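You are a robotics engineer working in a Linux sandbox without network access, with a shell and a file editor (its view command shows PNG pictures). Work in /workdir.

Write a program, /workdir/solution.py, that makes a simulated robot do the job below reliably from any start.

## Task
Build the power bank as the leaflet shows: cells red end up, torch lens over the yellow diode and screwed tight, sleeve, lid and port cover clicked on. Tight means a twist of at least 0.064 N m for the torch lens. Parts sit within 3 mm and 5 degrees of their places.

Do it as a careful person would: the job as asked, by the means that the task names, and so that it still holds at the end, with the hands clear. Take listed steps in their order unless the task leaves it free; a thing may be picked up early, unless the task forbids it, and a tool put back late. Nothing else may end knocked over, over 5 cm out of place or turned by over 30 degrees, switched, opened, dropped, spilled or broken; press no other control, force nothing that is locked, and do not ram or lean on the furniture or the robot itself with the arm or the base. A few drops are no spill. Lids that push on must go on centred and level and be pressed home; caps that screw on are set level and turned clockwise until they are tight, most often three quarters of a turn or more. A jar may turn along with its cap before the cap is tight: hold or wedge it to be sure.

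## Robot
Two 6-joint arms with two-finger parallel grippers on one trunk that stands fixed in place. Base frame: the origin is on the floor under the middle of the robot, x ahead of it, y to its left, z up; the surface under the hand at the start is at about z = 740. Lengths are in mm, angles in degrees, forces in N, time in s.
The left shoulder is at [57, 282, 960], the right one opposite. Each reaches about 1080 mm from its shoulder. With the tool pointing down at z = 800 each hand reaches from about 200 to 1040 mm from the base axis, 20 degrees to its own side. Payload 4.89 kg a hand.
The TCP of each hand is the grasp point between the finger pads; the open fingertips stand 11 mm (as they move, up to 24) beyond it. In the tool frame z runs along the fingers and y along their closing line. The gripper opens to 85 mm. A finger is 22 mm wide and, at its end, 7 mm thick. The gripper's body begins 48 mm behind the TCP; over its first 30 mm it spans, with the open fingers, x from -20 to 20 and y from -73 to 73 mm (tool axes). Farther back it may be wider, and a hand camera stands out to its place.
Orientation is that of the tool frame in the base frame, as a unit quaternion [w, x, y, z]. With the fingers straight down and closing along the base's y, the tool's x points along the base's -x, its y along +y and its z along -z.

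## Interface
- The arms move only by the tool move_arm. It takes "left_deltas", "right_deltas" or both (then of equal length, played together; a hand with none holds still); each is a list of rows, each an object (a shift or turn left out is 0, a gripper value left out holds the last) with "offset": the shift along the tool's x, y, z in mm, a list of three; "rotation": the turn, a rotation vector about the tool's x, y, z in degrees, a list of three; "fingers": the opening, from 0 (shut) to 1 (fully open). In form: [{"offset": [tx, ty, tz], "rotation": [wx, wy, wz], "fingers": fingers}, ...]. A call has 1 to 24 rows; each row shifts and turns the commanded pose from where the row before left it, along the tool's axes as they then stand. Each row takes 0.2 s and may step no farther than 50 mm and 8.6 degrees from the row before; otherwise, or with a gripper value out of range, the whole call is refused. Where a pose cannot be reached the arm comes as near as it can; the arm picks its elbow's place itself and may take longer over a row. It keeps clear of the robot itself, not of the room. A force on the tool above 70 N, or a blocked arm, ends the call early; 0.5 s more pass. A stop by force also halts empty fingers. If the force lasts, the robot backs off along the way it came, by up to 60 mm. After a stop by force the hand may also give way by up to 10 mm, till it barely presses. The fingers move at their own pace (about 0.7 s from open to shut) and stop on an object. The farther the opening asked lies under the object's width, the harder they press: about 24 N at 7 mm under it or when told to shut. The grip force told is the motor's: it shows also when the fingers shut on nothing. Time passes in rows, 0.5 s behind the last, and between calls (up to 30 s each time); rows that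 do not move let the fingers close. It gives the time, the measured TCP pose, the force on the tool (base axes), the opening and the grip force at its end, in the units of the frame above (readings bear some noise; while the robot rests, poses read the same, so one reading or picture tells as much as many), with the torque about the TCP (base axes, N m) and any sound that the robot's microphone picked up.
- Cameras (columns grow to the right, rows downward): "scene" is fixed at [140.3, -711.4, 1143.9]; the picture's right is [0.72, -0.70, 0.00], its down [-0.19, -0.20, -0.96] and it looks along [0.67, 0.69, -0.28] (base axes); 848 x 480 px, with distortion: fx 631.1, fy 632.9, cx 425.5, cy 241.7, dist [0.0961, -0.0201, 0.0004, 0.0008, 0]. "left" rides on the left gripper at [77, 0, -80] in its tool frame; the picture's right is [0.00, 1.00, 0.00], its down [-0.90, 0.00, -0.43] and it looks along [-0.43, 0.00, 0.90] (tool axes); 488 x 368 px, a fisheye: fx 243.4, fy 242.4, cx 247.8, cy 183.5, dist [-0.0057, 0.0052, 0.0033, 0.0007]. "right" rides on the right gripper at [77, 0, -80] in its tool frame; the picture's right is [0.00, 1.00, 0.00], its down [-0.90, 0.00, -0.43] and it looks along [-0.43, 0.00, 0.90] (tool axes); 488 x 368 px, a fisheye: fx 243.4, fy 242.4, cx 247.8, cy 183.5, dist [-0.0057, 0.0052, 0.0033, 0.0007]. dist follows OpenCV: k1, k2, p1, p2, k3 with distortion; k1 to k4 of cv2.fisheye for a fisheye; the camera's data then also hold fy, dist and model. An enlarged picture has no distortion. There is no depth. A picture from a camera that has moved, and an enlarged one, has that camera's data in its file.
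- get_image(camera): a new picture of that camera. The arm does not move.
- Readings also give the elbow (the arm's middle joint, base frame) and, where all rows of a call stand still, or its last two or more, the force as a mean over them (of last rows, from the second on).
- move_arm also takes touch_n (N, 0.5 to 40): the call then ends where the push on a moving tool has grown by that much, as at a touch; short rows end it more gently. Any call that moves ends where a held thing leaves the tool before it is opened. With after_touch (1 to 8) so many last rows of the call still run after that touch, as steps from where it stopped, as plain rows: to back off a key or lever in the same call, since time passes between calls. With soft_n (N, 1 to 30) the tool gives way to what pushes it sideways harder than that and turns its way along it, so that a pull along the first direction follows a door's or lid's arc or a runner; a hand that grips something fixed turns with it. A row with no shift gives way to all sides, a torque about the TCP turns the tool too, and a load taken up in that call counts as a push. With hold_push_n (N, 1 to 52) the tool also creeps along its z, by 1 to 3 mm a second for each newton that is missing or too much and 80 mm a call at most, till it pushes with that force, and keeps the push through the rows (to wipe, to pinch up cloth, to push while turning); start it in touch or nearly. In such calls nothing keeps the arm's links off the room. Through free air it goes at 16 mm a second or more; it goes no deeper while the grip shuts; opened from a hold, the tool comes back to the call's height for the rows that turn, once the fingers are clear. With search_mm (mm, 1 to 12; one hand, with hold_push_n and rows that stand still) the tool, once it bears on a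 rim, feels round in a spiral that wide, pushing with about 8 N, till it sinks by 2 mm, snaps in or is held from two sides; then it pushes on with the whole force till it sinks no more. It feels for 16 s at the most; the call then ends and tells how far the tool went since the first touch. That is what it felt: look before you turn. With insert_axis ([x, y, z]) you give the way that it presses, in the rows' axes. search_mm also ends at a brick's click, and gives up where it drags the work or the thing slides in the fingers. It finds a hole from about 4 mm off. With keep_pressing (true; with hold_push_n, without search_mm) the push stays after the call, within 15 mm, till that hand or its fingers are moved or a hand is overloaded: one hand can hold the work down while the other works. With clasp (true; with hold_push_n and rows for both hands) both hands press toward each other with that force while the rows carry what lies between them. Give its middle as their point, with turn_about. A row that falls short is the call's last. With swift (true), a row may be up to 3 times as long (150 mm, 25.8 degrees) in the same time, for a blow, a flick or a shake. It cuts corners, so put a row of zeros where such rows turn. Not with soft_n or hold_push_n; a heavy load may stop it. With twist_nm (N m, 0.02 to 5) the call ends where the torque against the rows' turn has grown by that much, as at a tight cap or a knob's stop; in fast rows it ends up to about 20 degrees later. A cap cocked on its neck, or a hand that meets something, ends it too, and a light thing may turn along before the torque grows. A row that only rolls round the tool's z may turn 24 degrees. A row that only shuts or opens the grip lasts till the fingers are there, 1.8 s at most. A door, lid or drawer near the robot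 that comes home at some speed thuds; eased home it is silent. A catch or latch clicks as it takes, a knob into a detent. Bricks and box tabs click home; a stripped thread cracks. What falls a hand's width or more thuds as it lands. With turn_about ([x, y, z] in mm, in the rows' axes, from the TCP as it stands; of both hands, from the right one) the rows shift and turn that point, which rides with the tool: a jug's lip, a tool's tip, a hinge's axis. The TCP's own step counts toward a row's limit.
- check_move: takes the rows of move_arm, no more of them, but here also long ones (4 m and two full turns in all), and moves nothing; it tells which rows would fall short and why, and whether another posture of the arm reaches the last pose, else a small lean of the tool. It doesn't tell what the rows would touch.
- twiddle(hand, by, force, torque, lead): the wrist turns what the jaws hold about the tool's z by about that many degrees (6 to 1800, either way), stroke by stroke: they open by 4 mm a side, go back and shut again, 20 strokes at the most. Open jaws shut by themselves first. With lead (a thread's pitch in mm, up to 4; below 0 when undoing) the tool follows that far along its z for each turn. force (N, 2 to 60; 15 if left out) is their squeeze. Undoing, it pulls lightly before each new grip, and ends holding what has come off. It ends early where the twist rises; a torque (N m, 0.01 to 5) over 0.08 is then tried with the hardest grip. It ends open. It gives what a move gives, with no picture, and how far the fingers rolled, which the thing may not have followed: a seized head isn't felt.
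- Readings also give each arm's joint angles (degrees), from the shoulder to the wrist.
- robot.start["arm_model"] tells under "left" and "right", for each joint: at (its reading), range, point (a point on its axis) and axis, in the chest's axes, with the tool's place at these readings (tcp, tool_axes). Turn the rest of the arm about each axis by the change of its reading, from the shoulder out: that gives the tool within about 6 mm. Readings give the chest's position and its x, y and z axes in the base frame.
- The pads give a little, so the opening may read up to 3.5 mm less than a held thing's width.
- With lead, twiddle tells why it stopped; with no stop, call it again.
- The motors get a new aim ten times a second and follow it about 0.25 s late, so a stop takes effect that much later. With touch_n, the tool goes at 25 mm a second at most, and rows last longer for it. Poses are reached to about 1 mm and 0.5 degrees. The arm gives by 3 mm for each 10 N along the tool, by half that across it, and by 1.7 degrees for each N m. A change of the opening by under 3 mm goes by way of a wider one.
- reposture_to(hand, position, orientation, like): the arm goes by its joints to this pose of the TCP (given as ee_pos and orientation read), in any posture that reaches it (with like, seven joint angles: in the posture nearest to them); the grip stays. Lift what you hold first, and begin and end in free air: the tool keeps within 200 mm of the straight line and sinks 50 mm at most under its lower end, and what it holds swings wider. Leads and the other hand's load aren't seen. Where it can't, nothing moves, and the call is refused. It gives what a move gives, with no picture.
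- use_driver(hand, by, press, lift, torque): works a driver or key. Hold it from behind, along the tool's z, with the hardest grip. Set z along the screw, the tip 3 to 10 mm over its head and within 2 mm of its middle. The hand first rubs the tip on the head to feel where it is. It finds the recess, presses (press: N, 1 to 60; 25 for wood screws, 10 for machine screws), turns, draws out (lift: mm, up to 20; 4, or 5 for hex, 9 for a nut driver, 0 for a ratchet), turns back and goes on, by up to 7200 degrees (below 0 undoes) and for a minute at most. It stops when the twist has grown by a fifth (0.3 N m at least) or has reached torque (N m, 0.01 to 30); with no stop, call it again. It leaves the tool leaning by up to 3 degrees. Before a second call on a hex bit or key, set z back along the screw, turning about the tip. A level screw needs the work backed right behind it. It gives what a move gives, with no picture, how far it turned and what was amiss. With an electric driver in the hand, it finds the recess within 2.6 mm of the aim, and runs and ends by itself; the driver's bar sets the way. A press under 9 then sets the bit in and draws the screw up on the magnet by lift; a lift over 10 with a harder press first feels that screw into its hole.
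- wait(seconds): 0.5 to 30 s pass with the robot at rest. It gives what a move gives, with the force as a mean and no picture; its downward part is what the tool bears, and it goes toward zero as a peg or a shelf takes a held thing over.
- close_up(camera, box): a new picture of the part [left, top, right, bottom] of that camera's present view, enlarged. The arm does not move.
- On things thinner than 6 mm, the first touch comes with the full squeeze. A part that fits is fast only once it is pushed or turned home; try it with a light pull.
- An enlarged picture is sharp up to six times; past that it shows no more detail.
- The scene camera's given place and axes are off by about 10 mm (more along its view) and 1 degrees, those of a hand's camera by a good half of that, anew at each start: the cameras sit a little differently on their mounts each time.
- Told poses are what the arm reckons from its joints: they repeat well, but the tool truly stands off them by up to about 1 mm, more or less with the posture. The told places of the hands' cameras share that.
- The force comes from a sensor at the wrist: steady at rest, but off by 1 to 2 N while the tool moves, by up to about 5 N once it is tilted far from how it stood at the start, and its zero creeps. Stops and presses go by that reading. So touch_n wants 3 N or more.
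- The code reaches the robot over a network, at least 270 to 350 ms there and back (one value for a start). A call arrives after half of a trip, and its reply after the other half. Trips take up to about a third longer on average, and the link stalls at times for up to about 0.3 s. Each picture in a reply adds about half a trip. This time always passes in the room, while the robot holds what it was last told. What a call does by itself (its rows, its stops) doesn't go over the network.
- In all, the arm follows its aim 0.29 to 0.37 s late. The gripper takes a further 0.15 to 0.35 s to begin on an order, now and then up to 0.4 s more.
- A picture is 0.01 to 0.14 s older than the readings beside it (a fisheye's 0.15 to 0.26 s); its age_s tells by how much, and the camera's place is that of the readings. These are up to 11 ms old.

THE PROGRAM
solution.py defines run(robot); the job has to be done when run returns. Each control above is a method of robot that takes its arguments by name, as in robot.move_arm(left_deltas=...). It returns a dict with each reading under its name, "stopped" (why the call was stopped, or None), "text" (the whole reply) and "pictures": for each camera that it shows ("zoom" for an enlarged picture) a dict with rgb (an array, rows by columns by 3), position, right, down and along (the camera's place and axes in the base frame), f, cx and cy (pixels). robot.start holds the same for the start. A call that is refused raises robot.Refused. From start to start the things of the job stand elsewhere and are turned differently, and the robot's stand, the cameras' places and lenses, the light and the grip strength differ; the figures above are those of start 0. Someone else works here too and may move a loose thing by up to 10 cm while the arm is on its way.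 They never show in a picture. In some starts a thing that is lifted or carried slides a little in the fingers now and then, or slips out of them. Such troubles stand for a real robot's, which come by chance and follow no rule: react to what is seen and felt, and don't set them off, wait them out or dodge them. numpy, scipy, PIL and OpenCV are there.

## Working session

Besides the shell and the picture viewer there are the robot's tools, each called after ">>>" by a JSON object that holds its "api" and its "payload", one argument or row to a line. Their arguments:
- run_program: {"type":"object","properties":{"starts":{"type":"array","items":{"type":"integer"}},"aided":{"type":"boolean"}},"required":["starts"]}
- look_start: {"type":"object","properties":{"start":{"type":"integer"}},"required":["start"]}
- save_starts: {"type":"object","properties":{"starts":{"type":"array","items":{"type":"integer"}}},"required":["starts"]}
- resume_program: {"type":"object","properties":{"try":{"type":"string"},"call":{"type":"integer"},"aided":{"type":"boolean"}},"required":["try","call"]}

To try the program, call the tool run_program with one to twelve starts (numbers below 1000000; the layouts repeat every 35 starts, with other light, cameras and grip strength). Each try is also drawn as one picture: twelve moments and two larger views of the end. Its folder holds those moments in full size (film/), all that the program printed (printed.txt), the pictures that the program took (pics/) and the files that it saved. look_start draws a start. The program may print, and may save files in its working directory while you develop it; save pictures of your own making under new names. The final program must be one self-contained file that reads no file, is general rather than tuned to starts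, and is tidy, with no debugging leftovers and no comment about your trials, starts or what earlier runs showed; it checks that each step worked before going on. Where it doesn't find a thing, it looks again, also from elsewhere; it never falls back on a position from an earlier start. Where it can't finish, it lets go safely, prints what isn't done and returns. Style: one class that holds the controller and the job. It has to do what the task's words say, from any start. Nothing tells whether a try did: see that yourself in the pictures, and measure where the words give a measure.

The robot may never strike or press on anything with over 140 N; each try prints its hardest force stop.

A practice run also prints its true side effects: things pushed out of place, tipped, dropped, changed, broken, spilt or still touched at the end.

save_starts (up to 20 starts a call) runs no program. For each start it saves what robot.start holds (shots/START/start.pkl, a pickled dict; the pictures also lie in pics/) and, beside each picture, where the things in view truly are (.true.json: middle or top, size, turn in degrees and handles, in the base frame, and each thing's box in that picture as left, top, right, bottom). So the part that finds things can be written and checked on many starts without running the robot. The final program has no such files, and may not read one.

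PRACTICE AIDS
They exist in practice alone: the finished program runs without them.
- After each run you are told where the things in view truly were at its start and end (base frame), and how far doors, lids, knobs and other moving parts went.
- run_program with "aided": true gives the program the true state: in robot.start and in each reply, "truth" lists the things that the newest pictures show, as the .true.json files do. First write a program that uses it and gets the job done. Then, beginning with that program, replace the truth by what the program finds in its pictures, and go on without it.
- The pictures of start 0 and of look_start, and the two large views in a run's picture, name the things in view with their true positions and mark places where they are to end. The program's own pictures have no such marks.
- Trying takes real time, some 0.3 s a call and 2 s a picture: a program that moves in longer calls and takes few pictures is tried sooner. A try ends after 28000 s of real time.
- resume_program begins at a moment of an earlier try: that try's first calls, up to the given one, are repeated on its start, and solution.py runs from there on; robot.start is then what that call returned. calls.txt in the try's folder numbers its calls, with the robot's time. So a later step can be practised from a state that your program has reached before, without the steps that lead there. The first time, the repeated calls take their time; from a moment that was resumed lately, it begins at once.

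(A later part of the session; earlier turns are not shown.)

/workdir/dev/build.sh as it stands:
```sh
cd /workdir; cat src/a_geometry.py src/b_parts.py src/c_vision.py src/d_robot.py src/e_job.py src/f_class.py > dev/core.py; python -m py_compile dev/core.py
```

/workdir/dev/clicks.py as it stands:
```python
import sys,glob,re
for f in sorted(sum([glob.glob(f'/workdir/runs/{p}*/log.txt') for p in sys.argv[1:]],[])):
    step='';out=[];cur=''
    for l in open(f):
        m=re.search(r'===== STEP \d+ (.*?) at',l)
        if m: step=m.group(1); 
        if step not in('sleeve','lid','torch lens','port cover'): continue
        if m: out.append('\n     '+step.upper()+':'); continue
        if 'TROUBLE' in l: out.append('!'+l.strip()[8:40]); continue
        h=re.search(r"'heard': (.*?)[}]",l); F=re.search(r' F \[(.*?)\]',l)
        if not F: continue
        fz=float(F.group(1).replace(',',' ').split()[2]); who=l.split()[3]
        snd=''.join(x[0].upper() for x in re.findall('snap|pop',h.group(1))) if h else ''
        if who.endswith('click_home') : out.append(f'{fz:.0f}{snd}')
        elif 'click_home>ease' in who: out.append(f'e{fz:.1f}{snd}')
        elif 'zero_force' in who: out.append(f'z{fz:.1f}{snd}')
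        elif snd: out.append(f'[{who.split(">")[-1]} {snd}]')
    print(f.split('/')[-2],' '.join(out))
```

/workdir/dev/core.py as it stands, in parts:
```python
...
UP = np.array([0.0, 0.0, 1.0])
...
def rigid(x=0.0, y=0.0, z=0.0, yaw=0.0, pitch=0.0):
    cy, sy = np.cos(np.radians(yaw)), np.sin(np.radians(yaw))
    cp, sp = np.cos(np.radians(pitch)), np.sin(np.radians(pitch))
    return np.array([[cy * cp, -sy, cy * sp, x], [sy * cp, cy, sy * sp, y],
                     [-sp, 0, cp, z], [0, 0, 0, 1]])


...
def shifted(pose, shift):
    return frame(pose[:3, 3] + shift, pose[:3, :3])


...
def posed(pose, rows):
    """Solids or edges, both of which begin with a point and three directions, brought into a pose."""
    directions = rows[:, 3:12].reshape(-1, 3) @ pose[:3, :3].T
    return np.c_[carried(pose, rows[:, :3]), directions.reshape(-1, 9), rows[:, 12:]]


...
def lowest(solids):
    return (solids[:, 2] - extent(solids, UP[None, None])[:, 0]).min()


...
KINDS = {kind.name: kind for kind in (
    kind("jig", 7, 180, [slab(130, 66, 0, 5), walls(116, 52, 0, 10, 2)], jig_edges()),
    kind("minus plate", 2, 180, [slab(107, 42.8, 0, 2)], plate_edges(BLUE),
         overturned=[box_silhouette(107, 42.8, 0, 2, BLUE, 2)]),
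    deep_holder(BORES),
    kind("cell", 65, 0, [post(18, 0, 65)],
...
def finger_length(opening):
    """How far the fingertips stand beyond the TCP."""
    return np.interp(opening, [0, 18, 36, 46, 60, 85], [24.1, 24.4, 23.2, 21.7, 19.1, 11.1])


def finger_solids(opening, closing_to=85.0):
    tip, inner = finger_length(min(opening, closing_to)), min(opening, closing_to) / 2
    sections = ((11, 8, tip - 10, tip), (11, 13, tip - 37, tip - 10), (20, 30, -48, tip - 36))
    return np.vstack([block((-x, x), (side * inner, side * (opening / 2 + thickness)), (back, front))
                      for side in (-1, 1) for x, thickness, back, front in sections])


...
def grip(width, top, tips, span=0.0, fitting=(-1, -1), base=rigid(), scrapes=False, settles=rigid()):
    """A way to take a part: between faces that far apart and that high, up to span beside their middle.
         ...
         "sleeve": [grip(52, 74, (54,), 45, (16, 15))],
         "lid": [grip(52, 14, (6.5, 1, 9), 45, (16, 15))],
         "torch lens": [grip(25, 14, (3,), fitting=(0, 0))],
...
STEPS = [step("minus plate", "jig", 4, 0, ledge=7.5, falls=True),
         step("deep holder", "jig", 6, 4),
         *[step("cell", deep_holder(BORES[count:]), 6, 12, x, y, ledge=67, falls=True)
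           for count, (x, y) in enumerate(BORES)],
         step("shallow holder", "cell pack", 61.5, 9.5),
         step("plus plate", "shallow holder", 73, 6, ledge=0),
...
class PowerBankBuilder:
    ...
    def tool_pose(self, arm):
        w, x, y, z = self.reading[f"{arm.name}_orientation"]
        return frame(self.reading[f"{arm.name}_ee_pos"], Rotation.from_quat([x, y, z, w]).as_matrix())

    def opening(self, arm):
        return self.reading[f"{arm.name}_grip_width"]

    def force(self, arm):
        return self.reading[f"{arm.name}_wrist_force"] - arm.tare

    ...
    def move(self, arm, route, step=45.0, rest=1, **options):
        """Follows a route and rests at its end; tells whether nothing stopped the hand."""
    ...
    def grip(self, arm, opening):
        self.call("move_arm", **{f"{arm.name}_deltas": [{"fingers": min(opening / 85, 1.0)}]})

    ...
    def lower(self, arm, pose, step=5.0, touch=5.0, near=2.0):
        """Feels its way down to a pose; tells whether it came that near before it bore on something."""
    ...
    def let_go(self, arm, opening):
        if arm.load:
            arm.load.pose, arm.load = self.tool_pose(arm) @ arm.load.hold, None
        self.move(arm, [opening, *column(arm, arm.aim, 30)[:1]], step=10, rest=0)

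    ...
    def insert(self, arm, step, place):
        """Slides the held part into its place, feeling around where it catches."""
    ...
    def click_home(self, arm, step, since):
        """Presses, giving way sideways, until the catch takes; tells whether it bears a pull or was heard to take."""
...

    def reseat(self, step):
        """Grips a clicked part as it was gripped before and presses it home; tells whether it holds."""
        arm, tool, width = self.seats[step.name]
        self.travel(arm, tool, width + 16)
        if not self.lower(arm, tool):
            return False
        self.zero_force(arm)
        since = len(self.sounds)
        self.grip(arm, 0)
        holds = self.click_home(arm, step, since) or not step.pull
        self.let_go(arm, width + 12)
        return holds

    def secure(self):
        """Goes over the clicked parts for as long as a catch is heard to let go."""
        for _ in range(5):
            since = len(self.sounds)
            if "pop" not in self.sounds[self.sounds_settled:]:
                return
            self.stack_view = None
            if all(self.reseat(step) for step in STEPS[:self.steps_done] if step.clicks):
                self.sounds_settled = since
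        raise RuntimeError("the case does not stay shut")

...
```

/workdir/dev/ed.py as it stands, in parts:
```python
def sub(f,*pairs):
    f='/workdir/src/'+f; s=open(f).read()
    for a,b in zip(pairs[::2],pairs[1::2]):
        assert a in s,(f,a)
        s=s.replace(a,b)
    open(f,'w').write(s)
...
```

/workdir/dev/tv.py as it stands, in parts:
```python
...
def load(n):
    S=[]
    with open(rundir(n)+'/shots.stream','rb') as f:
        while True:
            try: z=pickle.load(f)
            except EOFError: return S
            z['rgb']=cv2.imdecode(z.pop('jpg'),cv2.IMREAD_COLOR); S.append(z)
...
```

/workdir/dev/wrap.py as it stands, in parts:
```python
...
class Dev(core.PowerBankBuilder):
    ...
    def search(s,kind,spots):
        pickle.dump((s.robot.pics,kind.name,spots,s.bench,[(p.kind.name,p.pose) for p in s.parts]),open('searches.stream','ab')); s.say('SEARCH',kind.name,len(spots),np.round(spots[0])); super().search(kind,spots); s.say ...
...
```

```bash
cd /workdir; cat > dev/probe2.py <<'EOF'
import sys,pickle,glob,importlib
sys.path.insert(0,'/workdir/dev')
from core import *
np.set_printoptions(precision=2,suppress=True,linewidth=160)
def truth(robot,arm):
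    T={}
    for c in ('scene',arm.name):
        r=robot.get_image(camera=c); t=r.get('truth') or []; t=t if isinstance(t,list) else t.get('things',[])
        T.update({x['name']:x for x in t})
    return T
def show(robot,arm,tag=''):
    T=truth(robot,arm)
    print(tag,{n:(x['centre'],x.get('tilt')) for n,x in T.items() if any(k in n for k in('lid','sleeve','holder','board','plate'))})
    return T
def make(robot):
    s0=pickle.load(open(sorted(glob.glob('/workdir/shots/*/start.pkl'))[0],'rb'))
    pics={}
    for c in ('right','left'):
        r=robot.get_image(camera=c); pics.update(r['pictures'])
    st=dict(robot.wait(seconds=0.5)); st['pictures']=pics; st['arm_model']=s0['arm_model']; st.setdefault('chest position',s0['chest position'])
    class B(PowerBankBuilder):
        def call(self,control,**a):
            super().call(control,**a); arm=self.arm
            print('  ',sys._getframe(2).f_code.co_name,'pos',self.tool_pose(arm)[:3,3],'aimz %.1f'%arm.aim[2,3],'F',self.force(arm),'T',np.array(self.reading[f'{arm.name}_ft_torque']),'w',self.opening(arm),self.reading.get('heard'),self.reading['stopped'])
    b=B(Record(start=st)); b.robot=robot
    b.arm=min(b.arms,key=b.opening)
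    return b
def run(robot):
    b=make(robot); arm=b.arm
    T=show(robot,arm,'start'); print(T.get('case lid') or T.keys())
    print(arm.name,b.tool_pose(arm),b.force(arm))
    mid=T['case sleeve']['centre']; b.bench=rigid(mid[0],mid[1],748)
    arm.tare=b.force(arm)
    step=[s for s in STEPS if s.name=='lid'][0]
    tool=shifted(arm.aim,-8*UP)
    print(b.lower(arm,shifted(tool,(0,0,-3)),2,3,8))
    print('holds',b.click_home(arm,step,0),b.sounds)
    show(robot,arm,'after')
    b.move(arm,[64],rest=3)
    show(robot,arm,'open')
EOF
cp dev/probe2.py solution.py; python dev/clicks.py 066
```

```text
066_start243 
     SLEEVE: z-0.7 [lower S] 1 3 e-1.8 e-6.8 -2 
     LID: z-0.6 -1 -1 2 4 7 9 12 14 14S e0.0 e-7.4 -1 
     TORCH LENS: z-0.4 
     PORT COVER: z-0.4 [lower S] 2
```

>>> {"api": "resume_program", "payload": {
  "try": "062_start243",
  "call": 286,
  "aided": true
}}

```text
start 243: the program ran to its end; ended at 740 s after 25 calls; force stops 0; side effects: none; picture: runs/067_start243/film.png
truly, at the start (base frame, mm): minus plate middle [760.0, -250.0, 757.0], turned -90.0 degrees; deep cell holder middle [665.0, -141.0, 755.0], turned 73.0 degrees; battery cell middle [745.0, 205.0, 780.0], turned -90.0 degrees; battery cell middle [745.0, 163.0, 780.0], turned -43.0 degrees; battery cell middle [745.0, 121.0, 780.0], turned 4.0 degrees; battery cell middle [745.0, 79.0, 780.0], turned 51.0 degrees; battery cell middle [745.0, 37.0, 780.0], turned 98.0 degrees; battery cell middle [805.0, 205.0, 780.0], turned 145.0 degrees; battery cell middle [805.0, 163.0, 780.0], turned -168.0 degrees; battery cell middle [805.0, 121.0, 780.0], turned -121.0 degrees; battery cell middle [805.0, 79.0, 780.0], turned -74.0 degrees; battery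 cell middle [805.0, 37.0, 780.0], turned -27.0 degrees; shallow cell holder middle [616.0, -345.0, 750.0], turned 81.0 degrees; plus plate middle [842.0, -390.0, 757.0], turned -90.0 degrees; circuit board middle [925.0, -250.0, 760.0], turned -90.0 degrees; case sleeve middle [915.0, 190.0, 785.0], turned -90.0 degrees
truly, at the end (base frame, mm): case sleeve middle [865.0, -94.0, 795.0], turned -89.0 degrees; top lid middle [865.0, -95.0, 837.0], turned -89.0 degrees; torch lens middle [944.0, -340.0, 755.0], turned -18.0 degrees; port cover middle [911.0, -428.0, 753.0], turned -28.0 degrees; bottom shell middle [865.0, -94.0, 753.0], turned -90.0 degrees; beige job board middle [845.0, -95.0, 772.0], turned -90.0 degrees; power bank leaflet middle [1105.0, -84.0, 873.0], turned -92.0 degrees
ate', 'circuit board', 'case sleeve', 'top lid', 'torch lens', 'port cover', 'bottom shell', 'beige job board', 'power bank leaflet'])
left [[ -0.01   1.    -0.   865.  ]
 [  0.96   0.01  -0.28 -75.5 ]
 [ -0.28  -0.    -0.96 860.4 ]
 [  0.     0.     0.     1.  ]] [-0.8  0.6 -1. ]
   lower pos [864.9 -75.6 853.7] aimz 860.4 F [-0.3  0.8 -0.8] T [-0.22 -0.13  0.06] w 51.5 None stopped in row 7 (left hand): the force on the tool changed by as much as was asked; the commanded pose now lies on the row's line, as far along as the tool got
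True
   click_home pos [864.8 -75.5 853.5] aimz 853.7 F [0.1 0.5 2.2] T [-0.17 -0.09  0.04] w 51.5 None None
   click_home pos [864.8 -75.4 853.4] aimz 852.2 F [-0.4  0.5  3.9] T [-0.18 -0.16  0.07] w 51.5 None None
   click_home pos [864.9 -75.1 853.2] aimz 850.7 F [-0.3  0.7  6.9] T [-0.21 -0.15  0.09] w 51.5 None None
   click_home pos [864.8 -75.  852.9] aimz 849.2 F [-0.3  0.5 10.7] T [-0.14 -0.14  0.08] w 51.5 None None
   click_home pos [864.9 -74.9 852.7] aimz 847.7 F [-0.4  0.5 12.2] T [-0.15 -0.12  0.08] w 51.5 None None
   click_home pos [864.9 -74.7 852.4] aimz 846.2 F [ 0.1  0.2 13.6] T [-0.1  -0.02  0.04] w 51.5 None None
   click_home pos [865.  -74.6 852.3] aimz 844.7 F [-0.6  0.6 16.6] T [-0.1  -0.03  0.07] w 51.5 None None
   click_home pos [865.1 -74.6 852.3] aimz 843.2 F [-0.9  0.3 18.2] T [-0.1  -0.03  0.07] w 51.5 None None
   click_home pos [865.2 -74.6 852.2] aimz 841.7 F [-1.   0.  19.7] T [-0.05 -0.02  0.08] w 51.5 None None
   click_home pos [865.3 -74.6 852.1] aimz 840.2 F [-1.5  0.2 22.7] T [-0.07 -0.02  0.08] w 51.5 None None
   click_home pos [865.3 -74.6 852.1] aimz 838.7 F [-1.7  0.5 24.4] T [-0.08  0.01  0.09] w 51.5 None None
   ease pos [865.5 -75.  852.4] aimz 837.2 F [-0.4  0.6  1. ] T [-0.22 -0.24  0.1 ] w 51.5 None None
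   ease pos [865.2 -75.5 853.8] aimz 852.1 F [ 0.  -0.3 -7.1] T [-0.24 -0.05  0.04] w 51.5 None None
   click_home pos [864.9 -75.1 852.8] aimz 855.9 F [-1.   1.6 -1.2] T [-0.28 -0.22  0.07] w 51.5 None None
holds True []
after {'plus plate': ([866.0, -94.0, 822.0], 0), 'circuit board': ([865.0, -94.0, 826.0], 0), 'case sleeve': ([865.0, -94.0, 795.0], 0), 'top lid': ([865.0, -95.0, 838.0], 0), 'beige job board': ([845.0, -95.0, 772.0], 0)}
   run pos [864.9 -75.1 852.7] aimz 852.3 F [-0.3  0.9  0.5] T [-0.2  -0.15  0.07] w 63.7 None None
open {'case sleeve': ([865.0, -94.0, 795.0], 0), 'top lid': ([865.0, -95.0, 837.0], 0), 'beige job board': ([845.0, -95.0, 772.0], 0)}
```

```bash
cd /workdir; grep -n -i -A14 "def lid\|def sleeve\|def top_lid" src/b_parts.py | head -70; grep -n -i "lid\|sleeve" src/b_parts.py; cat src/d_robot.py | head -50; python - <<'EOF'
import sys; sys.path.insert(0,'dev')
from core import *
print(finger_length(52))
T=np.array([[ -0.01,1.,0,865.],[0.96,0.01,-0.28,-74.6],[-0.28,0,-0.96,852.1],[0,0,0,1]])
print(lowest(posed(T,finger_solids(51.5))))
EOF
head -30 runs/067_start243/printed.txt | cut -c1-600
```

```text
113:    """The two lines of white print, which tell the sleeve's top from its bottom."""
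119:def kind(name, height, period, solids, *looks, **fallen):
120:    """A kind of part: the turn after which it is the same again, its solids and its edges.
125:    solids = np.vstack(solids)
128:    models = [Record(edges=np.vstack(rows), solids=grown(solids, -1), height=height, relief=10,
131:    return Record(name=name, height=height, period=period, solids=solids, looks=models[:len(looks)], models=models)
165:    kind("sleeve", 74, 180, [walls(116, 52, 0, 74, 2)],
168:    kind("lid", 14, 360, [slab(116, 52, 5, 14), slab(111, 47, 0, 5), post(14, 14, 20, NECK)],
# The hand and the arm

WRIST_TO_TCP, WRIST_LINK, SIDE_OFFSET, FULL_STRETCH = 242.0, 100.0, 134.0, 817.0
PALM = slab(40, 146, -100, -48)
HAND_BODY = np.vstack([PALM, post(76, -150, -88), block((-54, -20), (-20, 20), (-115, -72)),
                       block((38, 101), (-15, 15), (-112, -74)), post(92, -295, -150)])


def finger_length(opening):
    """How far the fingertips stand beyond the TCP."""
    return np.interp(opening, [0, 18, 36, 46, 60, 85], [24.1, 24.4, 23.2, 21.7, 19.1, 11.1])


def finger_solids(opening, closing_to=85.0):
    tip, inner = finger_length(min(opening, closing_to)), min(opening, closing_to) / 2
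    sections = ((11, 8, tip - 10, tip), (11, 13, tip - 37, tip - 10), (20, 30, -48, tip - 36))
    return np.vstack([block((-x, x), (side * inner, side * (opening / 2 + thickness)), (back, front))
                      for side in (-1, 1) for x, thickness, back, front in sections])


def hand_solids(opening, closing_to=85.0):
    return np.vstack([finger_solids(opening, closing_to), HAND_BODY])


def posture(arm, pose):
    """The stretch that is left, the turn of the last joint and the wrist's height over the shoulder."""
    wrist = pose[:3, 3] - WRIST_TO_TCP * pose[:3, 2] - arm.base
    azimuth = np.arctan2(wrist[1], wrist[0]) + arm.side * np.arcsin(SIDE_OFFSET / np.hypot(wrist[0], wrist[1]))
    outward = np.array([np.cos(azimuth), np.sin(azimuth), 0])
    link = unit((pose[:3, 2] @ outward) * UP - pose[2, 2] * outward)
    joint = wrist - WRIST_LINK * link
    return Record(slack=FULL_STRETCH - np.hypot(joint @ outward, joint[2]), outward=outward,
                  roll=np.degrees(np.arctan2(-pose[:3, 1] @ link, -pose[:3, 0] @ link)), height=min(wrist[2], joint[2]))


def within_reach(arm, pose, slack=4.0):
    """The pose, drawn towards the shoulder as far as the arm needs."""
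    for _ in range(5):
        joints = posture(arm, pose)
        if joints.slack > slack - 0.1:
            break
        pose = shifted(pose, (joints.slack - slack) * joints.outward)
    return pose


def between(arm, start, end, spacing):
    """Poses from start to end that keep the last joint within its range."""
    rolls = np.array([posture(arm, start).roll, posture(arm, end).roll])
    first, last = start @ rigid(yaw=rolls[0]), end @ rigid(yaw=rolls[1])
    shift, turn = end[:3, 3] - start[:3, 3], turn_between(first, last)
20.585714285714285
829.1685714285715
start {'plus plate': ([865.0, -94.0, 822.0], 0), 'circuit board': ([865.0, -94.0, 826.0], 0), 'case sleeve': ([865.0, -95.0, 795.0], 0), 'top lid': ([865.0, -95.0, 845.0], 0), 'beige job board': ([845.0, -95.0, 772.0], 0)}
dict_keys(['plus plate', 'circuit board', 'case sleeve', 'top lid', 'torch lens', 'port cover', 'bottom shell', 'beige job board', 'power bank leaflet'])
left [[ -0.01   1.    -0.   865.  ]
 [  0.96   0.01  -0.28 -75.5 ]
 [ -0.28  -0.    -0.96 860.4 ]
 [  0.     0.     0.     1.  ]] [-0.8  0.6 -1. ]
   lower pos [864.9 -75.6 853.7] aimz 860.4 F [-0.3  0.8 -0.8] T [-0.22 -0.13  0.06] w 51.5 None stopped in row 7 (left hand): the force on the tool changed by as much as was asked; the commanded pose now lies on the row's line, as far along as the tool got
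True
   click_home pos [864.8 -75.5 853.5] aimz 853.7 F [0.1 0.5 2.2] T [-0.17 -0.09  0.04] w 51.5 None None
   click_home pos [864.8 -75.4 853.4] aimz 852.2 F [-0.4  0.5  3.9] T [-0.18 -0.16  0.07] w 51.5 None None
   click_home pos [864.9 -75.1 853.2] aimz 850.7 F [-0.3  0.7  6.9] T [-0.21 -0.15  0.09] w 51.5 None None
   click_home pos [864.8 -75.  852.9] aimz 849.2 F [-0.3  0.5 10.7] T [-0.14 -0.14  0.08] w 51.5 None None
   click_home pos [864.9 -74.9 852.7] aimz 847.7 F [-0.4  0.5 12.2] T [-0.15 -0.12  0.08] w 51.5 None None
   click_home pos [864.9 -74.7 852.4] aimz 846.2 F [ 0.1  0.2 13.6] T [-0.1  -0.02  0.04] w 51.5 None None
   click_home pos [865.  -74.6 852.3] aimz 844.7 F [-0.6  0.6 16.6] T [-0.1  -0.03  0.07] w 51.5 None None
   click_home pos [865.1 -74.6 852.3] aimz 843.2 F [-0.9  0.3 18.2] T [-0.1  -0.03  0.07] w 51.5 None None
   click_home pos [865.2 -74.6 852.2] aimz 841.7 F [-1.   0.  19.7] T [-0.05 -0.02  0.08] w 51.5 None None
   click_home pos [865.3 -74.6 852.1] aimz 840.2 F [-1.5  0.2 22.7] T [-0.07 -0.02  0.08] w 51.5 None None
   click_home pos [865.3 -74.6 852.1] aimz 838.7 F [-1.7  0.5 24.4] T [-0.08  0.01  0.09] w 51.5 None None
   ease pos [865.5 -75.  852.4] aimz 837.2 F [-0.4  0.6  1. ] T [-0.22 -0.24  0.1 ] w 51.5 None None
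   ease pos [865.2 -75.5 853.8] aimz 852.1 F [ 0.  -0.3 -7.1] T [-0.24 -0.05  0.04] w 51.5 None None
   click_home pos [864.9 -75.1 852.8] aimz 855.9 F [-1.   1.6 -1.2] T [-0.28 -0.22  0.07] w 51.5 None None
holds True []
after {'plus plate': ([866.0, -94.0, 822.0], 0), 'circuit board': ([865.0, -94.0, 826.0], 0), 'case sleeve': ([865.0, -94.0, 795.0], 0), 'top lid': ([865.0, -95.0, 838.0], 0), 'beige job board': ([845.0, -95.0, 772.0], 0)}
   run pos [864.9 -75.1 852.7] aimz 852.3 F [-0.3  0.9  0.5] T [-0.2  -0.15  0.07] w 63.7 None None
open {'case sleeve': ([865.0, -94.0, 795.0], 0), 'top lid': ([865.0, -95.0, 837.0], 0), 'beige job board': ([845.0, -95.0, 772.0], 0)}
```

```bash
cd /workdir; awk '/STEP .* lid/,/STEP .* torch/' runs/066_start243/log.txt | cut -c1-260; cat > dev/lidgrasp.py <<'EOF'
import sys,glob,re
for f in sorted(glob.glob('/workdir/runs/0[456]*/log.txt')):
    on=False;out=[];plan=''
    for l in open(f):
        m=re.search(r'===== STEP \d+ (.*?) at',l)
        if m: on=m.group(1)=='lid'; continue
        if not on: continue
        if 'click_home' in l and 'ease' not in l:
            P=re.search(r'pos \[(.*?)\]',l) or re.search(r'\[(.*?)\]',l); F=re.search(r' F \[(.*?)\]',l)
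            if F: out.append((float(P.group(1).replace(',',' ').split()[2]),float(F.group(1).replace(',',' ').split()[2]),'S' if 'snap' in l else ''))
    if out: print(f.split('/')[-2],out[0],[o for o in out if o[2]],len(out))
EOF
python dev/lidgrasp.py | tail -70
```

```text
    ===== STEP 16 lid at call 260 real 759
    attempt at call 260
    plan fit lid [914.38  50.48 748.34] yaw -90.2 tilt 0.0 0.3s None
    plan aside0 lid [914.38  50.48 748.34] yaw -90.2 tilt 0.0 0.5s left cost 26.7 grasp [-2.86  0.   28.42] tilt 8 open 68 rolls -77 -8
261 t651/763 r pick>travel>travel n18 at [459.7, -399.9, 1020.2] F [-0.2, -0.5, -0.5] T [0.09, 0.01, 0.0] w 85.1  
262 t655/767 l rearrange>pick>travel n19 at [909.4, 52.1, 848.0] F [-1.0, 0.4, -0.8] T [-0.05, -0.14, 0.04] w 66.9  
263 pic#75 left pick>glance>look
    detect lid ['[914.49  50.14 748.46] yaw -90.1 tilt 0.0 sc 1.00'] 
264 t660/772 l rearrange>pick>lower n16 at [914.2, 51.2, 777.7] F [-0.9, 0.5, -0.4] T [-0.06, -0.13, 0.05] w 66.9  
    lowered True off [-0.3  -1.8   0.82] [-0.01  0.05 -0.06] slack 7
265 t663/777 l rearrange>pick>grip n1 at [914.2, 51.3, 778.2] F [-1.1, 0.6, 2.1] T [-0.05, -0.09, 0.03] w 51.5  
266 t669/784 l rearrange>put_aside>travel n24 at [627.2, 36.8, 796.9] F [-0.2, 0.5, 0.2] T [-0.08, -0.05, 0.04] w 51.5  
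267 t670/786 l rearrange>put_aside>lower n5 at [627.4, 36.5, 778.6] F [-0.9, 0.4, -0.9] T [-0.05, -0.13, 0.04] w 51.5  
    lowered True off [-0.15 -0.3   0.18] [-0.09 -0.29  0.02] slack 277
268 t673/789 l rearrange>put_aside>lower n13 at [627.2, 36.9, 770.5] F [-0.9, 0.3, 0.4] T [-0.05, -0.12, 0.04] w 51.5 TOUCH 
    lowered True off [-0.35  0.1  10.08] [-0.06 -0.18  0.02] slack 278
269 t675/791 l rearrange>put_aside>let_go n4 at [627.2, 37.1, 800.6] F [-1.3, 0.1, -0.9] T [-0.04, -0.21, 0.02] w 66.4  
    attempt at call 269
    plan fit lid [630.03  35.36 740.  ] yaw -30.1 tilt 0.0 0.2s right cost 21.8 grasp [ 0.    0.   27.09] tilt 0 open 68 rolls 122 76
    measure sleeve [864.56 -95.74 758.13] yaw -90.6 tilt 0.1 d [-0.53  0.04  0.13] [-0.01  0.06 -0.07] sc 1.00 
270 t679/795 l pick>travel>travel n16 at [460.7, 401.0, 1019.4] F [-0.2, 0.1, 0.0] T [-0.01, -0.05, 0.0] w 66.4  
271 t686/799 r fit>pick>travel n24 at [627.9, 36.2, 846.4] F [-0.1, -0.7, -0.4] T [0.11, 0.02, 0.01] w 68.5  
272 pic#76 right pick>glance>look
    detect lid ['[628.41  35.74 740.31] yaw -30.0 tilt 0.0 sc 0.99'] 
273 t691/804 r fit>pick>lower n17 at [627.5, 36.1, 767.4] F [-0.1, -0.7, -0.2] T [0.12, 0.03, 0.02] w 68.5  
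    lowered True off [-0.91  0.37  0.  ] [ 0.06  0.23 -0.16] slack 199
274 t693/806 r fit>pick>grip n1 at [627.6, 36.0, 767.8] F [-0.4, -0.7, 0.0] T [0.13, -0.04, 0.0] w 51.5  
275 t699/813 r fit>travel n24 at [839.2, -80.6, 875.9] F [-0.2, -0.4, -0.8] T [0.07, -0.01, 0.02] w 51.5  
276 t700/814 r fit>travel n4 at [864.6, -94.7, 875.6] F [-0.1, -0.7, -0.9] T [0.11, 0.01, 0.0] w 51.5  
277 pic#77 right insert>measure_hold>look
    measure lid [864.7  -95.36 847.82] yaw -90.6 tilt 0.2 d [ 0.59  0.1  -0.7 ] [ 0.03  0.35 -0.11] sc 0.98 
278 t703/819 r fit>insert>zero_force n5 at [863.9, -94.0, 864.3] F [-0.2, -0.6, -0.6] T [0.12, 0.0, 0.02] w 51.5  
279 t705/824 r fit>insert>lower n7 at [864.1, -94.2, 858.0] F [-0.4, -1.5, -0.5] T [0.13, -0.01, 0.02] w 51.5 TOUCH 
    lowered True off [-0.38  0.78  5.72] [ 0.03 -0.19  0.02] slack 47
280 t707/830 r fit>fasten>click_home n4 at [864.2, -94.4, 857.0] F [-0.4, -1.4, -0.8] T [0.19, -0.05, 0.01] w 51.5  
281 t709/835 r fit>fasten>click_home n4 at [864.1, -94.4, 855.6] F [-0.1, -0.9, -1.0] T [0.15, 0.01, 0.0] w 51.5  
282 t710/840 r fit>fasten>click_home n4 at [864.2, -94.4, 855.1] F [0.2, -0.6, 2.2] T [0.07, 0.05, 0.0] w 51.5  
283 t712/846 r fit>fasten>click_home n4 at [864.4, -94.4, 855.0] F [0.1, -0.6, 3.9] T [0.07, 0.07, 0.01] w 51.5  
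284 t714/852 r fit>fasten>click_home n4 at [864.5, -94.4, 854.9] F [-0.6, -0.6, 7.1] T [0.04, 0.04, 0.02] w 51.5  
285 t715/857 r fit>fasten>click_home n4 at [864.8, -94.3, 854.9] F [-0.6, -0.9, 8.9] T [0.09, 0.08, 0.0] w 51.5  
286 t717/863 r fit>fasten>click_home n4 at [865.3, -94.0, 854.5] F [-1.3, -0.9, 12.5] T [0.17, 0.07, 0.02] w 51.5  
287 t719/868 r fit>fasten>click_home n4 at [865.0, -94.1, 854.4] F [1.0, -0.5, 13.8] T [0.15, 0.11, 0.01] w 51.5  
288 t721/873 r fit>fasten>click_home n4 at [865.1, -94.2, 853.7] F [-1.3, -1.6, 14.4] T [0.17, 0.22, 0.02] w 51.5  {'heard': 'snap'}
289 t723/881 r fasten>click_home>ease n8 at [864.6, -93.9, 853.9] F [1.6, -2.1, 0.0] T [0.15, -0.08, -0.01] w 51.5  
290 t725/887 r fasten>click_home>ease n5 at [864.5, -94.0, 855.6] F [0.3, -0.7, -7.4] T [0.12, -0.03, 0.0] w 51.5  
291 t727/891 r fit>fasten>click_home n4 at [864.4, -94.3, 853.9] F [-0.3, -0.6, -0.7] T [0.22, 0.03, 0.0] w 51.5  
292 t729/894 r fit>fasten>let_go n4 at [864.6, -94.4, 883.7] F [0.1, -0.5, -0.7] T [0.09, 0.06, 0.0] w 64.3  
293 t731/896 r fit>confirm>travel n6 at [864.4, -94.3, 919.2] F [-0.1, -0.6, -0.5] T [0.09, 0.03, 0.0] w 85.1  
294 pic#78 right fit>confirm>look
    measure lid [864.53 -95.37 826.53] yaw -90.5 tilt 0.2 d [-0.36 -0.03 -0.97] [-0.15  0.17  0.05] sc 1.00 
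    ===== STEP 17 torch lens at call 294 real 897
040_start17 (855.8, 4.4, '') [(854.3, 17.2, 'S')] 8
041_start50 (855.2, 3.9, '') [(853.7, 18.2, 'S')] 8
041_start51 (858.2, 0.7, '') [(855.1, 16.4, 'S')] 10
041_start52 (855.3, 2.3, '') [(853.5, 16.2, 'S')] 8
041_start53 (860.1, -0.1, '') [(856.3, 15.4, 'S')] 11
041_start54 (857.6, 3.6, '') [(856.2, 13.6, 'S')] 7
041_start55 (854.1, 2.7, '') [(852.9, 15.8, 'S')] 8
041_start56 (860.1, -0.8, '') [(857.1, 15.5, 'S')] 10
041_start57 (854.8, 2.8, '') [(853.8, 14.0, 'S')] 7
041_start58 (856.2, 3.0, '') [(854.7, 14.6, 'S')] 8
041_start59 (859.1, -0.4, '') [(855.6, 16.1, 'S')] 11
041_start60 (860.5, 1.8, '') [(855.2, 16.3, 'S')] 11
041_start61 (858.9, 1.6, '') [(857.4, 15.5, 'S')] 8
050_start62 (854.0, 1.7, '') [(852.7, 14.2, 'S')] 7
050_start63 (855.8, 2.9, '') [(854.6, 15.9, 'S')] 8
050_start64 (856.8, 3.6, '') [(855.3, 15.4, 'S')] 7
050_start65 (855.4, 2.5, '') [(854.3, 15.7, 'S')] 8
050_start66 (855.0, 2.1, '') [(853.6, 13.7, 'S')] 7
050_start67 (857.1, 2.5, '') [(855.9, 13.8, 'S')] 8
050_start68 (856.7, 2.1, '') [(855.3, 15.5, 'S')] 8
050_start69 (857.0, 2.5, '') [(855.7, 14.0, 'S')] 8
050_start70 (859.3, -0.5, '') [(855.8, 14.3, 'S')] 10
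050_start72 (857.2, 3.6, '') [(856.2, 13.3, 'S')] 7
057_start63 (856.7, -0.1, '') [(853.3, 16.0, 'S')] 10
057_start65 (857.5, 2.1, '') [(856.0, 16.3, 'S')] 8
057_start67 (855.2, 2.1, '') [(854.3, 12.6, 'S')] 7
058_start110 (857.1, 2.8, '') [(855.8, 15.4, 'S')] 8
058_start111 (857.3, 2.9, '') [(856.2, 16.3, 'S')] 8
058_start112 (854.5, 2.1, '') [(853.1, 13.9, 'S')] 7
066_start243 (857.0, -0.8, '') [(853.7, 14.4, 'S')] 10
```

```bash
cd /workdir; for f in runs/0[456]*/log.txt; do n=$(grep -c "STEP.*port cover" $f); [ $n -gt 0 ] && echo "$(basename $(dirname $f)) $(grep -o "'heard': [^}]*" $f | sed "s/'heard': //" | tr '\n' ' ') | $(tail -1 $(dirname $f)/printed.txt | cut -c1-60)"; done
```

```text
040_start17 'snap' 'snap' 'pop', 'fingers rolled': 72.0, 'strokes': 3 'snap'  | calls 758 pics 128 real s 1676 cpu 521
041_start50 'snap' 'snap' 'snap'  | calls 328 pics 87 real s 1226 cpu 75
041_start51 'snap' 'snap' 'snap'  | calls 373 pics 102 real s 1352 cpu 109
041_start52 'snap' 'snap' 'snap'  | calls 423 pics 120 real s 1727 cpu 295
041_start53 'snap' 'snap' 'snap'  | calls 359 pics 94 real s 1273 cpu 71
041_start54 'snap' 'snap' 'snap'  | calls 467 pics 143 real s 1939 cpu 438
041_start55 'snap' 'snap' 'snap'  | calls 302 pics 86 real s 1132 cpu 71
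041_start56 'snap' 'snap' 'pop', 'fingers rolled': 60.0, 'strokes': 1 'snap'  | calls 349 pics 87 real s 1385 cpu 70
041_start57 'snap' 'snap' 'snap'  | calls 349 pics 99 real s 1262 cpu 98
041_start58 'snap' 'snap' 'snap'  | calls 322 pics 88 real s 1221 cpu 70
041_start59 'snap' 'snap' 'snap'  | calls 318 pics 88 real s 1185 cpu 71
041_start60 'snap' 'snap' 'snap'  | calls 331 pics 93 real s 1296 cpu 146
041_start61 'snap' 'snap' 'snap'  | calls 335 pics 87 real s 1282 cpu 69
050_start62 'snap' 'snap' 'pop' 'snap' 'pop' 'snap' 'snap'  | calls 395 pics 87 real s 1245 cpu 61
050_start63 'snap' 'snap' 'snap'  | calls 352 pics 101 real s 1315 cpu 169
050_start64 'snap' 'snap' 'snap'  | calls 645 pics 230 real s 2357 cpu 468
050_start65 'snap' 'snap' 'pop' 'snap' 'snap' 'pop' 'snap'  | calls 437 pics 101 real s 1489 cpu 122
050_start66 'snap' 'snap' 'snap'  | calls 326 pics 88 real s 1045 cpu 62
050_start67 'snap' 'snap' 'snap'  | calls 335 pics 93 real s 1198 cpu 134
050_start68 'snap' 'snap' 'pop' 'snap' 'snap' 'pop' 'snap'  | calls 396 pics 87 real s 1283 cpu 59
050_start69 'snap' 'snap' 'snap'  | calls 350 pics 100 real s 1252 cpu 134
050_start70 'snap' 'snap' 'snap'  | calls 316 pics 86 real s 989 cpu 57
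050_start72 'snap' 'snap' 'snap'  | calls 309 pics 86 real s 979 cpu 57
057_start63 'snap' 'snap'  | calls 577 pics 192 real s 2276 cpu 486
057_start67 'snap' 'snap' 'snap'  | calls 492 pics 151 real s 2286 cpu 521
058_start110 'snap' 'snap' 'snap'  | calls 475 pics 126 real s 2374 cpu 275
058_start111 'snap' 'snap' 'snap'  | calls 570 pics 169 real s 2905 cpu 462
058_start112 'snap' 'snap' 'snap'  | calls 438 pics 120 real s 2207 cpu 246
066_start243 'snap' 'snap' 'snap'  | calls 333 pics 86 real s 1181 cpu 60
```

```bash
cd /workdir; cat dev/ed.py | head -30; python - <<'EOF'
import sys; sys.path.insert(0,'dev')
from ed import *
sub('src/e_job.py','''"lid": [grip(52, 14, (6.5, 1, 9), 45, (16, 15))],''','''"lid": [grip(52, 14, (6.5,), 45, (16, 15)), grip(52, 14, (1, 9), 45)],''')
sub('src/f_class.py','''    def reseat(self, step):
        """Grips a clicked part as it was gripped before and presses it home; tells whether it holds."""
        arm, tool, width = self.seats[step.name]
''','''    def reseat(self, step, rise):
        """Grips a clicked part that much higher than before and presses it home; tells whether it holds."""
        arm, tool, width = self.seats[step.name]
        tool = shifted(tool, rise * UP)
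''')
sub('src/f_class.py','''        """Goes over the clicked parts for as long as a catch is heard to let go."""
        for _ in range(5):
            since = len(self.sounds)
            if "pop" not in self.sounds[self.sounds_settled:]:
                return
            self.stack_view = None
            if all(self.reseat(step) for step in STEPS[:self.steps_done] if step.clicks):
                self.sounds_settled = since
''','''        """Goes over the clicked parts for as long as a catch is heard to let go or has not been heard to take.

        The grips get higher each time, since low fingers may bear on the part below and feign a catch.
        """
        clicked = [step for step in STEPS[:self.steps_done] if step.clicks]
        for rise in (0, 1, 2, 3, 4, 4):
            since, shut = len(self.sounds), self.sounds.count("snap") - self.sounds.count("pop")
            if shut >= len(clicked) and "pop" not in self.sounds[self.sounds_settled:]:
                return
            self.stack_view = None
            if all(self.reseat(step, rise) for step in clicked):
                self.sounds_settled = since
''')
EOF
sh dev/build.sh; diff tmp/solution_062.py dev/core.py
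python - <<'EOF'
s=open('/workdir/dev/probe2.py').read()
s=s[:s.index("    print('holds'")]+'''    b.sounds=['snap']; b.sounds_settled=0
    print('holds',b.click_home(arm,step,1),b.sounds)
    b.stack=b.bench@rigid(yaw=-90)
    b.parts=[Record(kind=KINDS[n],pose=b.stack@[s for s in STEPS if s.name==n][0].offset,fitted=True) for n in('sleeve','lid')]
    b.missing=lambda n:0
    for a in b.arms:
        if a is not arm: a.home=a.aim
    b.seats={'lid':(arm,b.tool_pose(arm),52),'sleeve':(arm,shifted(b.tool_pose(arm),-17*UP),52)}
    b.let_go(arm,64); b.steps_done=STEPS.index(step)+1 if False else [i for i,s in enumerate(STEPS) if s is step][0]+1
    b.secure(); print('secured',b.sounds)
    show(robot,arm,'end')
'''
open('/workdir/dev/probe3.py','w').write(s)
EOF
cp dev/probe3.py solution.py
```

```text
def sub(f,*pairs):
    f='/workdir/src/'+f; s=open(f).read()
    for a,b in zip(pairs[::2],pairs[1::2]):
        assert a in s,(f,a)
        s=s.replace(a,b)
    open(f,'w').write(s)
def redef(f,name,text):
    import re
    f='/workdir/src/'+f; s=open(f).read()
    m=re.search(r'^( *)def '+name+r'\(',s,re.M); ind=m.group(1)
    e=re.compile(r'^\n*'+r' {0,%d}[^ \n)\]]'%len(ind),re.M).search(s,s.index('\n',m.start())+1)
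    end=e.start() if e else len(s)
    open(f,'w').write(s[:m.start()]+text.strip('\n')+'\n'+s[end:] if text.strip() else s[:m.start()]+s[end:].lstrip('\n'))Traceback (most recent call last):
  File "<stdin>", line 3, in <module>
  File "/workdir/dev/ed.py", line 2, in sub
    f='/workdir/src/'+f; s=open(f).read()
                           ~~~~^^^
FileNotFoundError: [Errno 2] No such file or directory: '/workdir/src/src/e_job.py'
```

>>> {"api": "resume_program", "payload": {
  "try": "062_start243",
  "call": 286,
  "aided": true
}}

```text
start 243: the program ran to its end; ended at 739 s after 23 calls; force stops 0; side effects: none; picture: runs/068_start243/film.png
truly, at the start (base frame, mm): minus plate middle [760.0, -250.0, 757.0], turned -90.0 degrees; deep cell holder middle [665.0, -141.0, 755.0], turned 73.0 degrees; battery cell middle [745.0, 205.0, 780.0], turned -90.0 degrees; battery cell middle [745.0, 163.0, 780.0], turned -43.0 degrees; battery cell middle [745.0, 121.0, 780.0], turned 4.0 degrees; battery cell middle [745.0, 79.0, 780.0], turned 51.0 degrees; battery cell middle [745.0, 37.0, 780.0], turned 98.0 degrees; battery cell middle [805.0, 205.0, 780.0], turned 145.0 degrees; battery cell middle [805.0, 163.0, 780.0], turned -168.0 degrees; battery cell middle [805.0, 121.0, 780.0], turned -121.0 degrees; battery cell middle [805.0, 79.0, 780.0], turned -74.0 degrees; battery cell middle [805.0, 37.0, 780.0], turned -27.0 degrees; shallow cell holder middle [616.0, -345.0, 750.0], turned 81.0 degrees; plus plate middle [842.0, -390.0, 757.0], turned -90.0 degrees; circuit board middle [925.0, -250.0, 760.0], turned -90.0 degrees; case sleeve middle [915.0, 190.0, 785.0], turned -90.0 degrees
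truly, at the end (base frame, mm): case sleeve middle [865.0, -94.0, 795.0], turned -89.0 degrees; top lid middle [865.0, -95.0, 837.0], turned -89.0 degrees; torch lens middle [944.0, -340.0, 755.0], turned -18.0 degrees; port cover middle [911.0, -428.0, 753.0], turned -28.0 degrees; bottom shell middle [865.0, -94.0, 753.0], turned -90.0 degrees; beige job board middle [845.0, -95.0, 772.0], turned -90.0 degrees; power bank leaflet middle [1105.0, -84.0, 873.0], turned -92.0 degrees
.0], 0), 'top lid': ([865.0, -95.0, 845.0], 0), 'beige job board': ([845.0, -95.0, 772.0], 0)}
dict_keys(['plus plate', 'circuit board', 'case sleeve', 'top lid', 'torch lens', 'port cover', 'bottom shell', 'beige job board', 'power bank leaflet'])
left [[ -0.01   1.    -0.   865.  ]
 [  0.96   0.01  -0.28 -75.5 ]
 [ -0.28  -0.    -0.96 860.4 ]
 [  0.     0.     0.     1.  ]] [-0.8  0.6 -1. ]
   lower pos [865.  -75.5 853.7] aimz 860.4 F [-0.3  0.8 -0.8] T [-0.22 -0.13  0.06] w 51.5 None stopped in row 7 (left hand): the force on the tool changed by as much as was asked; the commanded pose now lies on the row's line, as far along as the tool got
True
   click_home pos [864.9 -75.4 853.5] aimz 853.7 F [0.1 0.5 2.2] T [-0.17 -0.09  0.04] w 51.5 None None
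   click_home pos [864.9 -75.3 853.4] aimz 852.2 F [-0.4  0.5  3.9] T [-0.18 -0.16  0.07] w 51.5 None None
   click_home pos [864.9 -75.3 853.1] aimz 850.7 F [-0.3  0.7  6.9] T [-0.21 -0.15  0.09] w 51.5 None None
   click_home pos [864.8 -75.2 852.8] aimz 849.2 F [-0.3  0.5 10.7] T [-0.14 -0.14  0.08] w 51.5 None None
   click_home pos [864.9 -75.1 852.6] aimz 847.7 F [-0.4  0.5 12.2] T [-0.15 -0.12  0.08] w 51.5 None None
   click_home pos [864.9 -74.8 852.4] aimz 846.2 F [ 0.1  0.2 13.6] T [-0.1  -0.02  0.04] w 51.5 None None
   click_home pos [865.  -74.7 852.3] aimz 844.7 F [-0.6  0.6 16.6] T [-0.1  -0.03  0.07] w 51.5 None None
   click_home pos [865.1 -74.7 852.3] aimz 843.2 F [-0.9  0.3 18.2] T [-0.1  -0.03  0.07] w 51.5 None None
   click_home pos [865.2 -74.7 852.2] aimz 841.7 F [-1.   0.  19.7] T [-0.05 -0.02  0.08] w 51.5 None None
   click_home pos [865.3 -74.7 852.1] aimz 840.2 F [-1.5  0.2 22.7] T [-0.07 -0.02  0.08] w 51.5 None None
   click_home pos [865.3 -74.7 852.1] aimz 838.7 F [-1.7  0.5 24.4] T [-0.08  0.01  0.09] w 51.5 None None
   ease pos [865.6 -75.  852.3] aimz 837.2 F [-0.4  0.6  1. ] T [-0.22 -0.24  0.1 ] w 51.5 None None
   ease pos [865.4 -75.3 853.8] aimz 852.1 F [ 0.  -0.3 -7.1] T [-0.24 -0.05  0.04] w 51.5 None None
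   click_home pos [865.  -74.9 852.6] aimz 855.8 F [-1.   1.6 -1.2] T [-0.28 -0.22  0.07] w 51.5 None None
holds True ['snap']
   let_go pos [864.6 -74.7 882.7] aimz 852.2 F [0.2 0.5 0.5] T [-0.15 -0.08  0.05] w 64.8 None None
secured ['snap']
end {'plus plate': ([866.0, -94.0, 822.0], 0), 'circuit board': ([865.0, -94.0, 826.0], 0), 'case sleeve': ([865.0, -94.0, 795.0], 0), 'top lid': ([865.0, -95.0, 837.0], 0), 'beige job board': ([845.0, -95.0, 772.0], 0)}
```

```bash
cd /workdir; cp dev/core.py solution.py; cut -c1-150 runs/068_start243/printed.txt | tail -150
```

```text
start {'plus plate': ([865.0, -94.0, 822.0], 0), 'circuit board': ([865.0, -94.0, 826.0], 0), 'case sleeve': ([865.0, -95.0, 795.0], 0), 'top lid': ([
dict_keys(['plus plate', 'circuit board', 'case sleeve', 'top lid', 'torch lens', 'port cover', 'bottom shell', 'beige job board', 'power bank leaflet
left [[ -0.01   1.    -0.   865.  ]
 [  0.96   0.01  -0.28 -75.5 ]
 [ -0.28  -0.    -0.96 860.4 ]
 [  0.     0.     0.     1.  ]] [-0.8  0.6 -1. ]
   lower pos [865.  -75.5 853.7] aimz 860.4 F [-0.3  0.8 -0.8] T [-0.22 -0.13  0.06] w 51.5 None stopped in row 7 (left hand): the force on the tool c
True
   click_home pos [864.9 -75.4 853.5] aimz 853.7 F [0.1 0.5 2.2] T [-0.17 -0.09  0.04] w 51.5 None None
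   click_home pos [864.9 -75.3 853.4] aimz 852.2 F [-0.4  0.5  3.9] T [-0.18 -0.16  0.07] w 51.5 None None
   click_home pos [864.9 -75.3 853.1] aimz 850.7 F [-0.3  0.7  6.9] T [-0.21 -0.15  0.09] w 51.5 None None
   click_home pos [864.8 -75.2 852.8] aimz 849.2 F [-0.3  0.5 10.7] T [-0.14 -0.14  0.08] w 51.5 None None
   click_home pos [864.9 -75.1 852.6] aimz 847.7 F [-0.4  0.5 12.2] T [-0.15 -0.12  0.08] w 51.5 None None
   click_home pos [864.9 -74.8 852.4] aimz 846.2 F [ 0.1  0.2 13.6] T [-0.1  -0.02  0.04] w 51.5 None None
   click_home pos [865.  -74.7 852.3] aimz 844.7 F [-0.6  0.6 16.6] T [-0.1  -0.03  0.07] w 51.5 None None
   click_home pos [865.1 -74.7 852.3] aimz 843.2 F [-0.9  0.3 18.2] T [-0.1  -0.03  0.07] w 51.5 None None
   click_home pos [865.2 -74.7 852.2] aimz 841.7 F [-1.   0.  19.7] T [-0.05 -0.02  0.08] w 51.5 None None
   click_home pos [865.3 -74.7 852.1] aimz 840.2 F [-1.5  0.2 22.7] T [-0.07 -0.02  0.08] w 51.5 None None
   click_home pos [865.3 -74.7 852.1] aimz 838.7 F [-1.7  0.5 24.4] T [-0.08  0.01  0.09] w 51.5 None None
   ease pos [865.6 -75.  852.3] aimz 837.2 F [-0.4  0.6  1. ] T [-0.22 -0.24  0.1 ] w 51.5 None None
   ease pos [865.4 -75.3 853.8] aimz 852.1 F [ 0.  -0.3 -7.1] T [-0.24 -0.05  0.04] w 51.5 None None
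   click_home pos [865.  -74.9 852.6] aimz 855.8 F [-1.   1.6 -1.2] T [-0.28 -0.22  0.07] w 51.5 None None
holds True ['snap']
   let_go pos [864.6 -74.7 882.7] aimz 852.2 F [0.2 0.5 0.5] T [-0.15 -0.08  0.05] w 64.8 None None
secured ['snap']
end {'plus plate': ([866.0, -94.0, 822.0], 0), 'circuit board': ([865.0, -94.0, 826.0], 0), 'case sleeve': ([865.0, -94.0, 795.0], 0), 'top lid': ([86
```

```bash
cd /workdir; python - <<'EOF'
import sys; sys.path.insert(0,'dev')
from ed import *
sub('e_job.py','''"lid": [grip(52, 14, (6.5, 1, 9), 45, (16, 15))],''','''"lid": [grip(52, 14, (6.5,), 45, (16, 15)), grip(52, 14, (1, 9), 45)],''')
sub('f_class.py','''    def reseat(self, step):
        """Grips a clicked part as it was gripped before and presses it home; tells whether it holds."""
        arm, tool, width = self.seats[step.name]
''','''    def reseat(self, step, rise):
        """Grips a clicked part that much higher than before and presses it home; tells whether it holds."""
        arm, tool, width = self.seats[step.name]
        tool = shifted(tool, rise * UP)
''')
sub('f_class.py','''        """Goes over the clicked parts for as long as a catch is heard to let go."""
        for _ in range(5):
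            since = len(self.sounds)
            if "pop" not in self.sounds[self.sounds_settled:]:
                return
            self.stack_view = None
            if all(self.reseat(step) for step in STEPS[:self.steps_done] if step.clicks):
                self.sounds_settled = since
''','''        """Goes over the clicked parts for as long as a catch is heard to let go or has not been heard to take.

        The grips get higher each time, since low fingers may bear on the part below and feign a catch.
        """
        clicked = [step for step in STEPS[:self.steps_done] if step.clicks]
        for rise in (0, 1, 2, 3, 4, 4):
            since, shut = len(self.sounds), self.sounds.count("snap") - self.sounds.count("pop")
            if shut >= len(clicked) and "pop" not in self.sounds[self.sounds_settled:]:
                return
            self.stack_view = None
            if all(self.reseat(step, rise) for step in clicked):
                self.sounds_settled = since
''')
EOF
sh dev/build.sh; diff tmp/solution_062.py dev/core.py; cp dev/probe3.py solution.py
```

```text
640c640
<          "lid": [grip(52, 14, (6.5, 1, 9), 45, (16, 15))],
---
>          "lid": [grip(52, 14, (6.5,), 45, (16, 15)), grip(52, 14, (1, 9), 45)],
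1462,1463c1462,1463
<     def reseat(self, step):
<         """Grips a clicked part as it was gripped before and presses it home; tells whether it holds."""
---
>     def reseat(self, step, rise):
>         """Grips a clicked part that much higher than before and presses it home; tells whether it holds."""
1464a1465
>         tool = shifted(tool, rise * UP)
1476,1479c1477,1484
<         """Goes over the clicked parts for as long as a catch is heard to let go."""
<         for _ in range(5):
<             since = len(self.sounds)
<             if "pop" not in self.sounds[self.sounds_settled:]:
---
>         """Goes over the clicked parts for as long as a catch is heard to let go or has not been heard to take.
> 
>         The grips get higher each time, since low fingers may bear on the part below and feign a catch.
>         """
>         clicked = [step for step in STEPS[:self.steps_done] if step.clicks]
>         for rise in (0, 1, 2, 3, 4, 4):
>             since, shut = len(self.sounds), self.sounds.count("snap") - self.sounds.count("pop")
>             if shut >= len(clicked) and "pop" not in self.sounds[self.sounds_settled:]:
1482c1487
<             if all(self.reseat(step) for step in STEPS[:self.steps_done] if step.clicks):
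---
>             if all(self.reseat(step, rise) for step in clicked):
```

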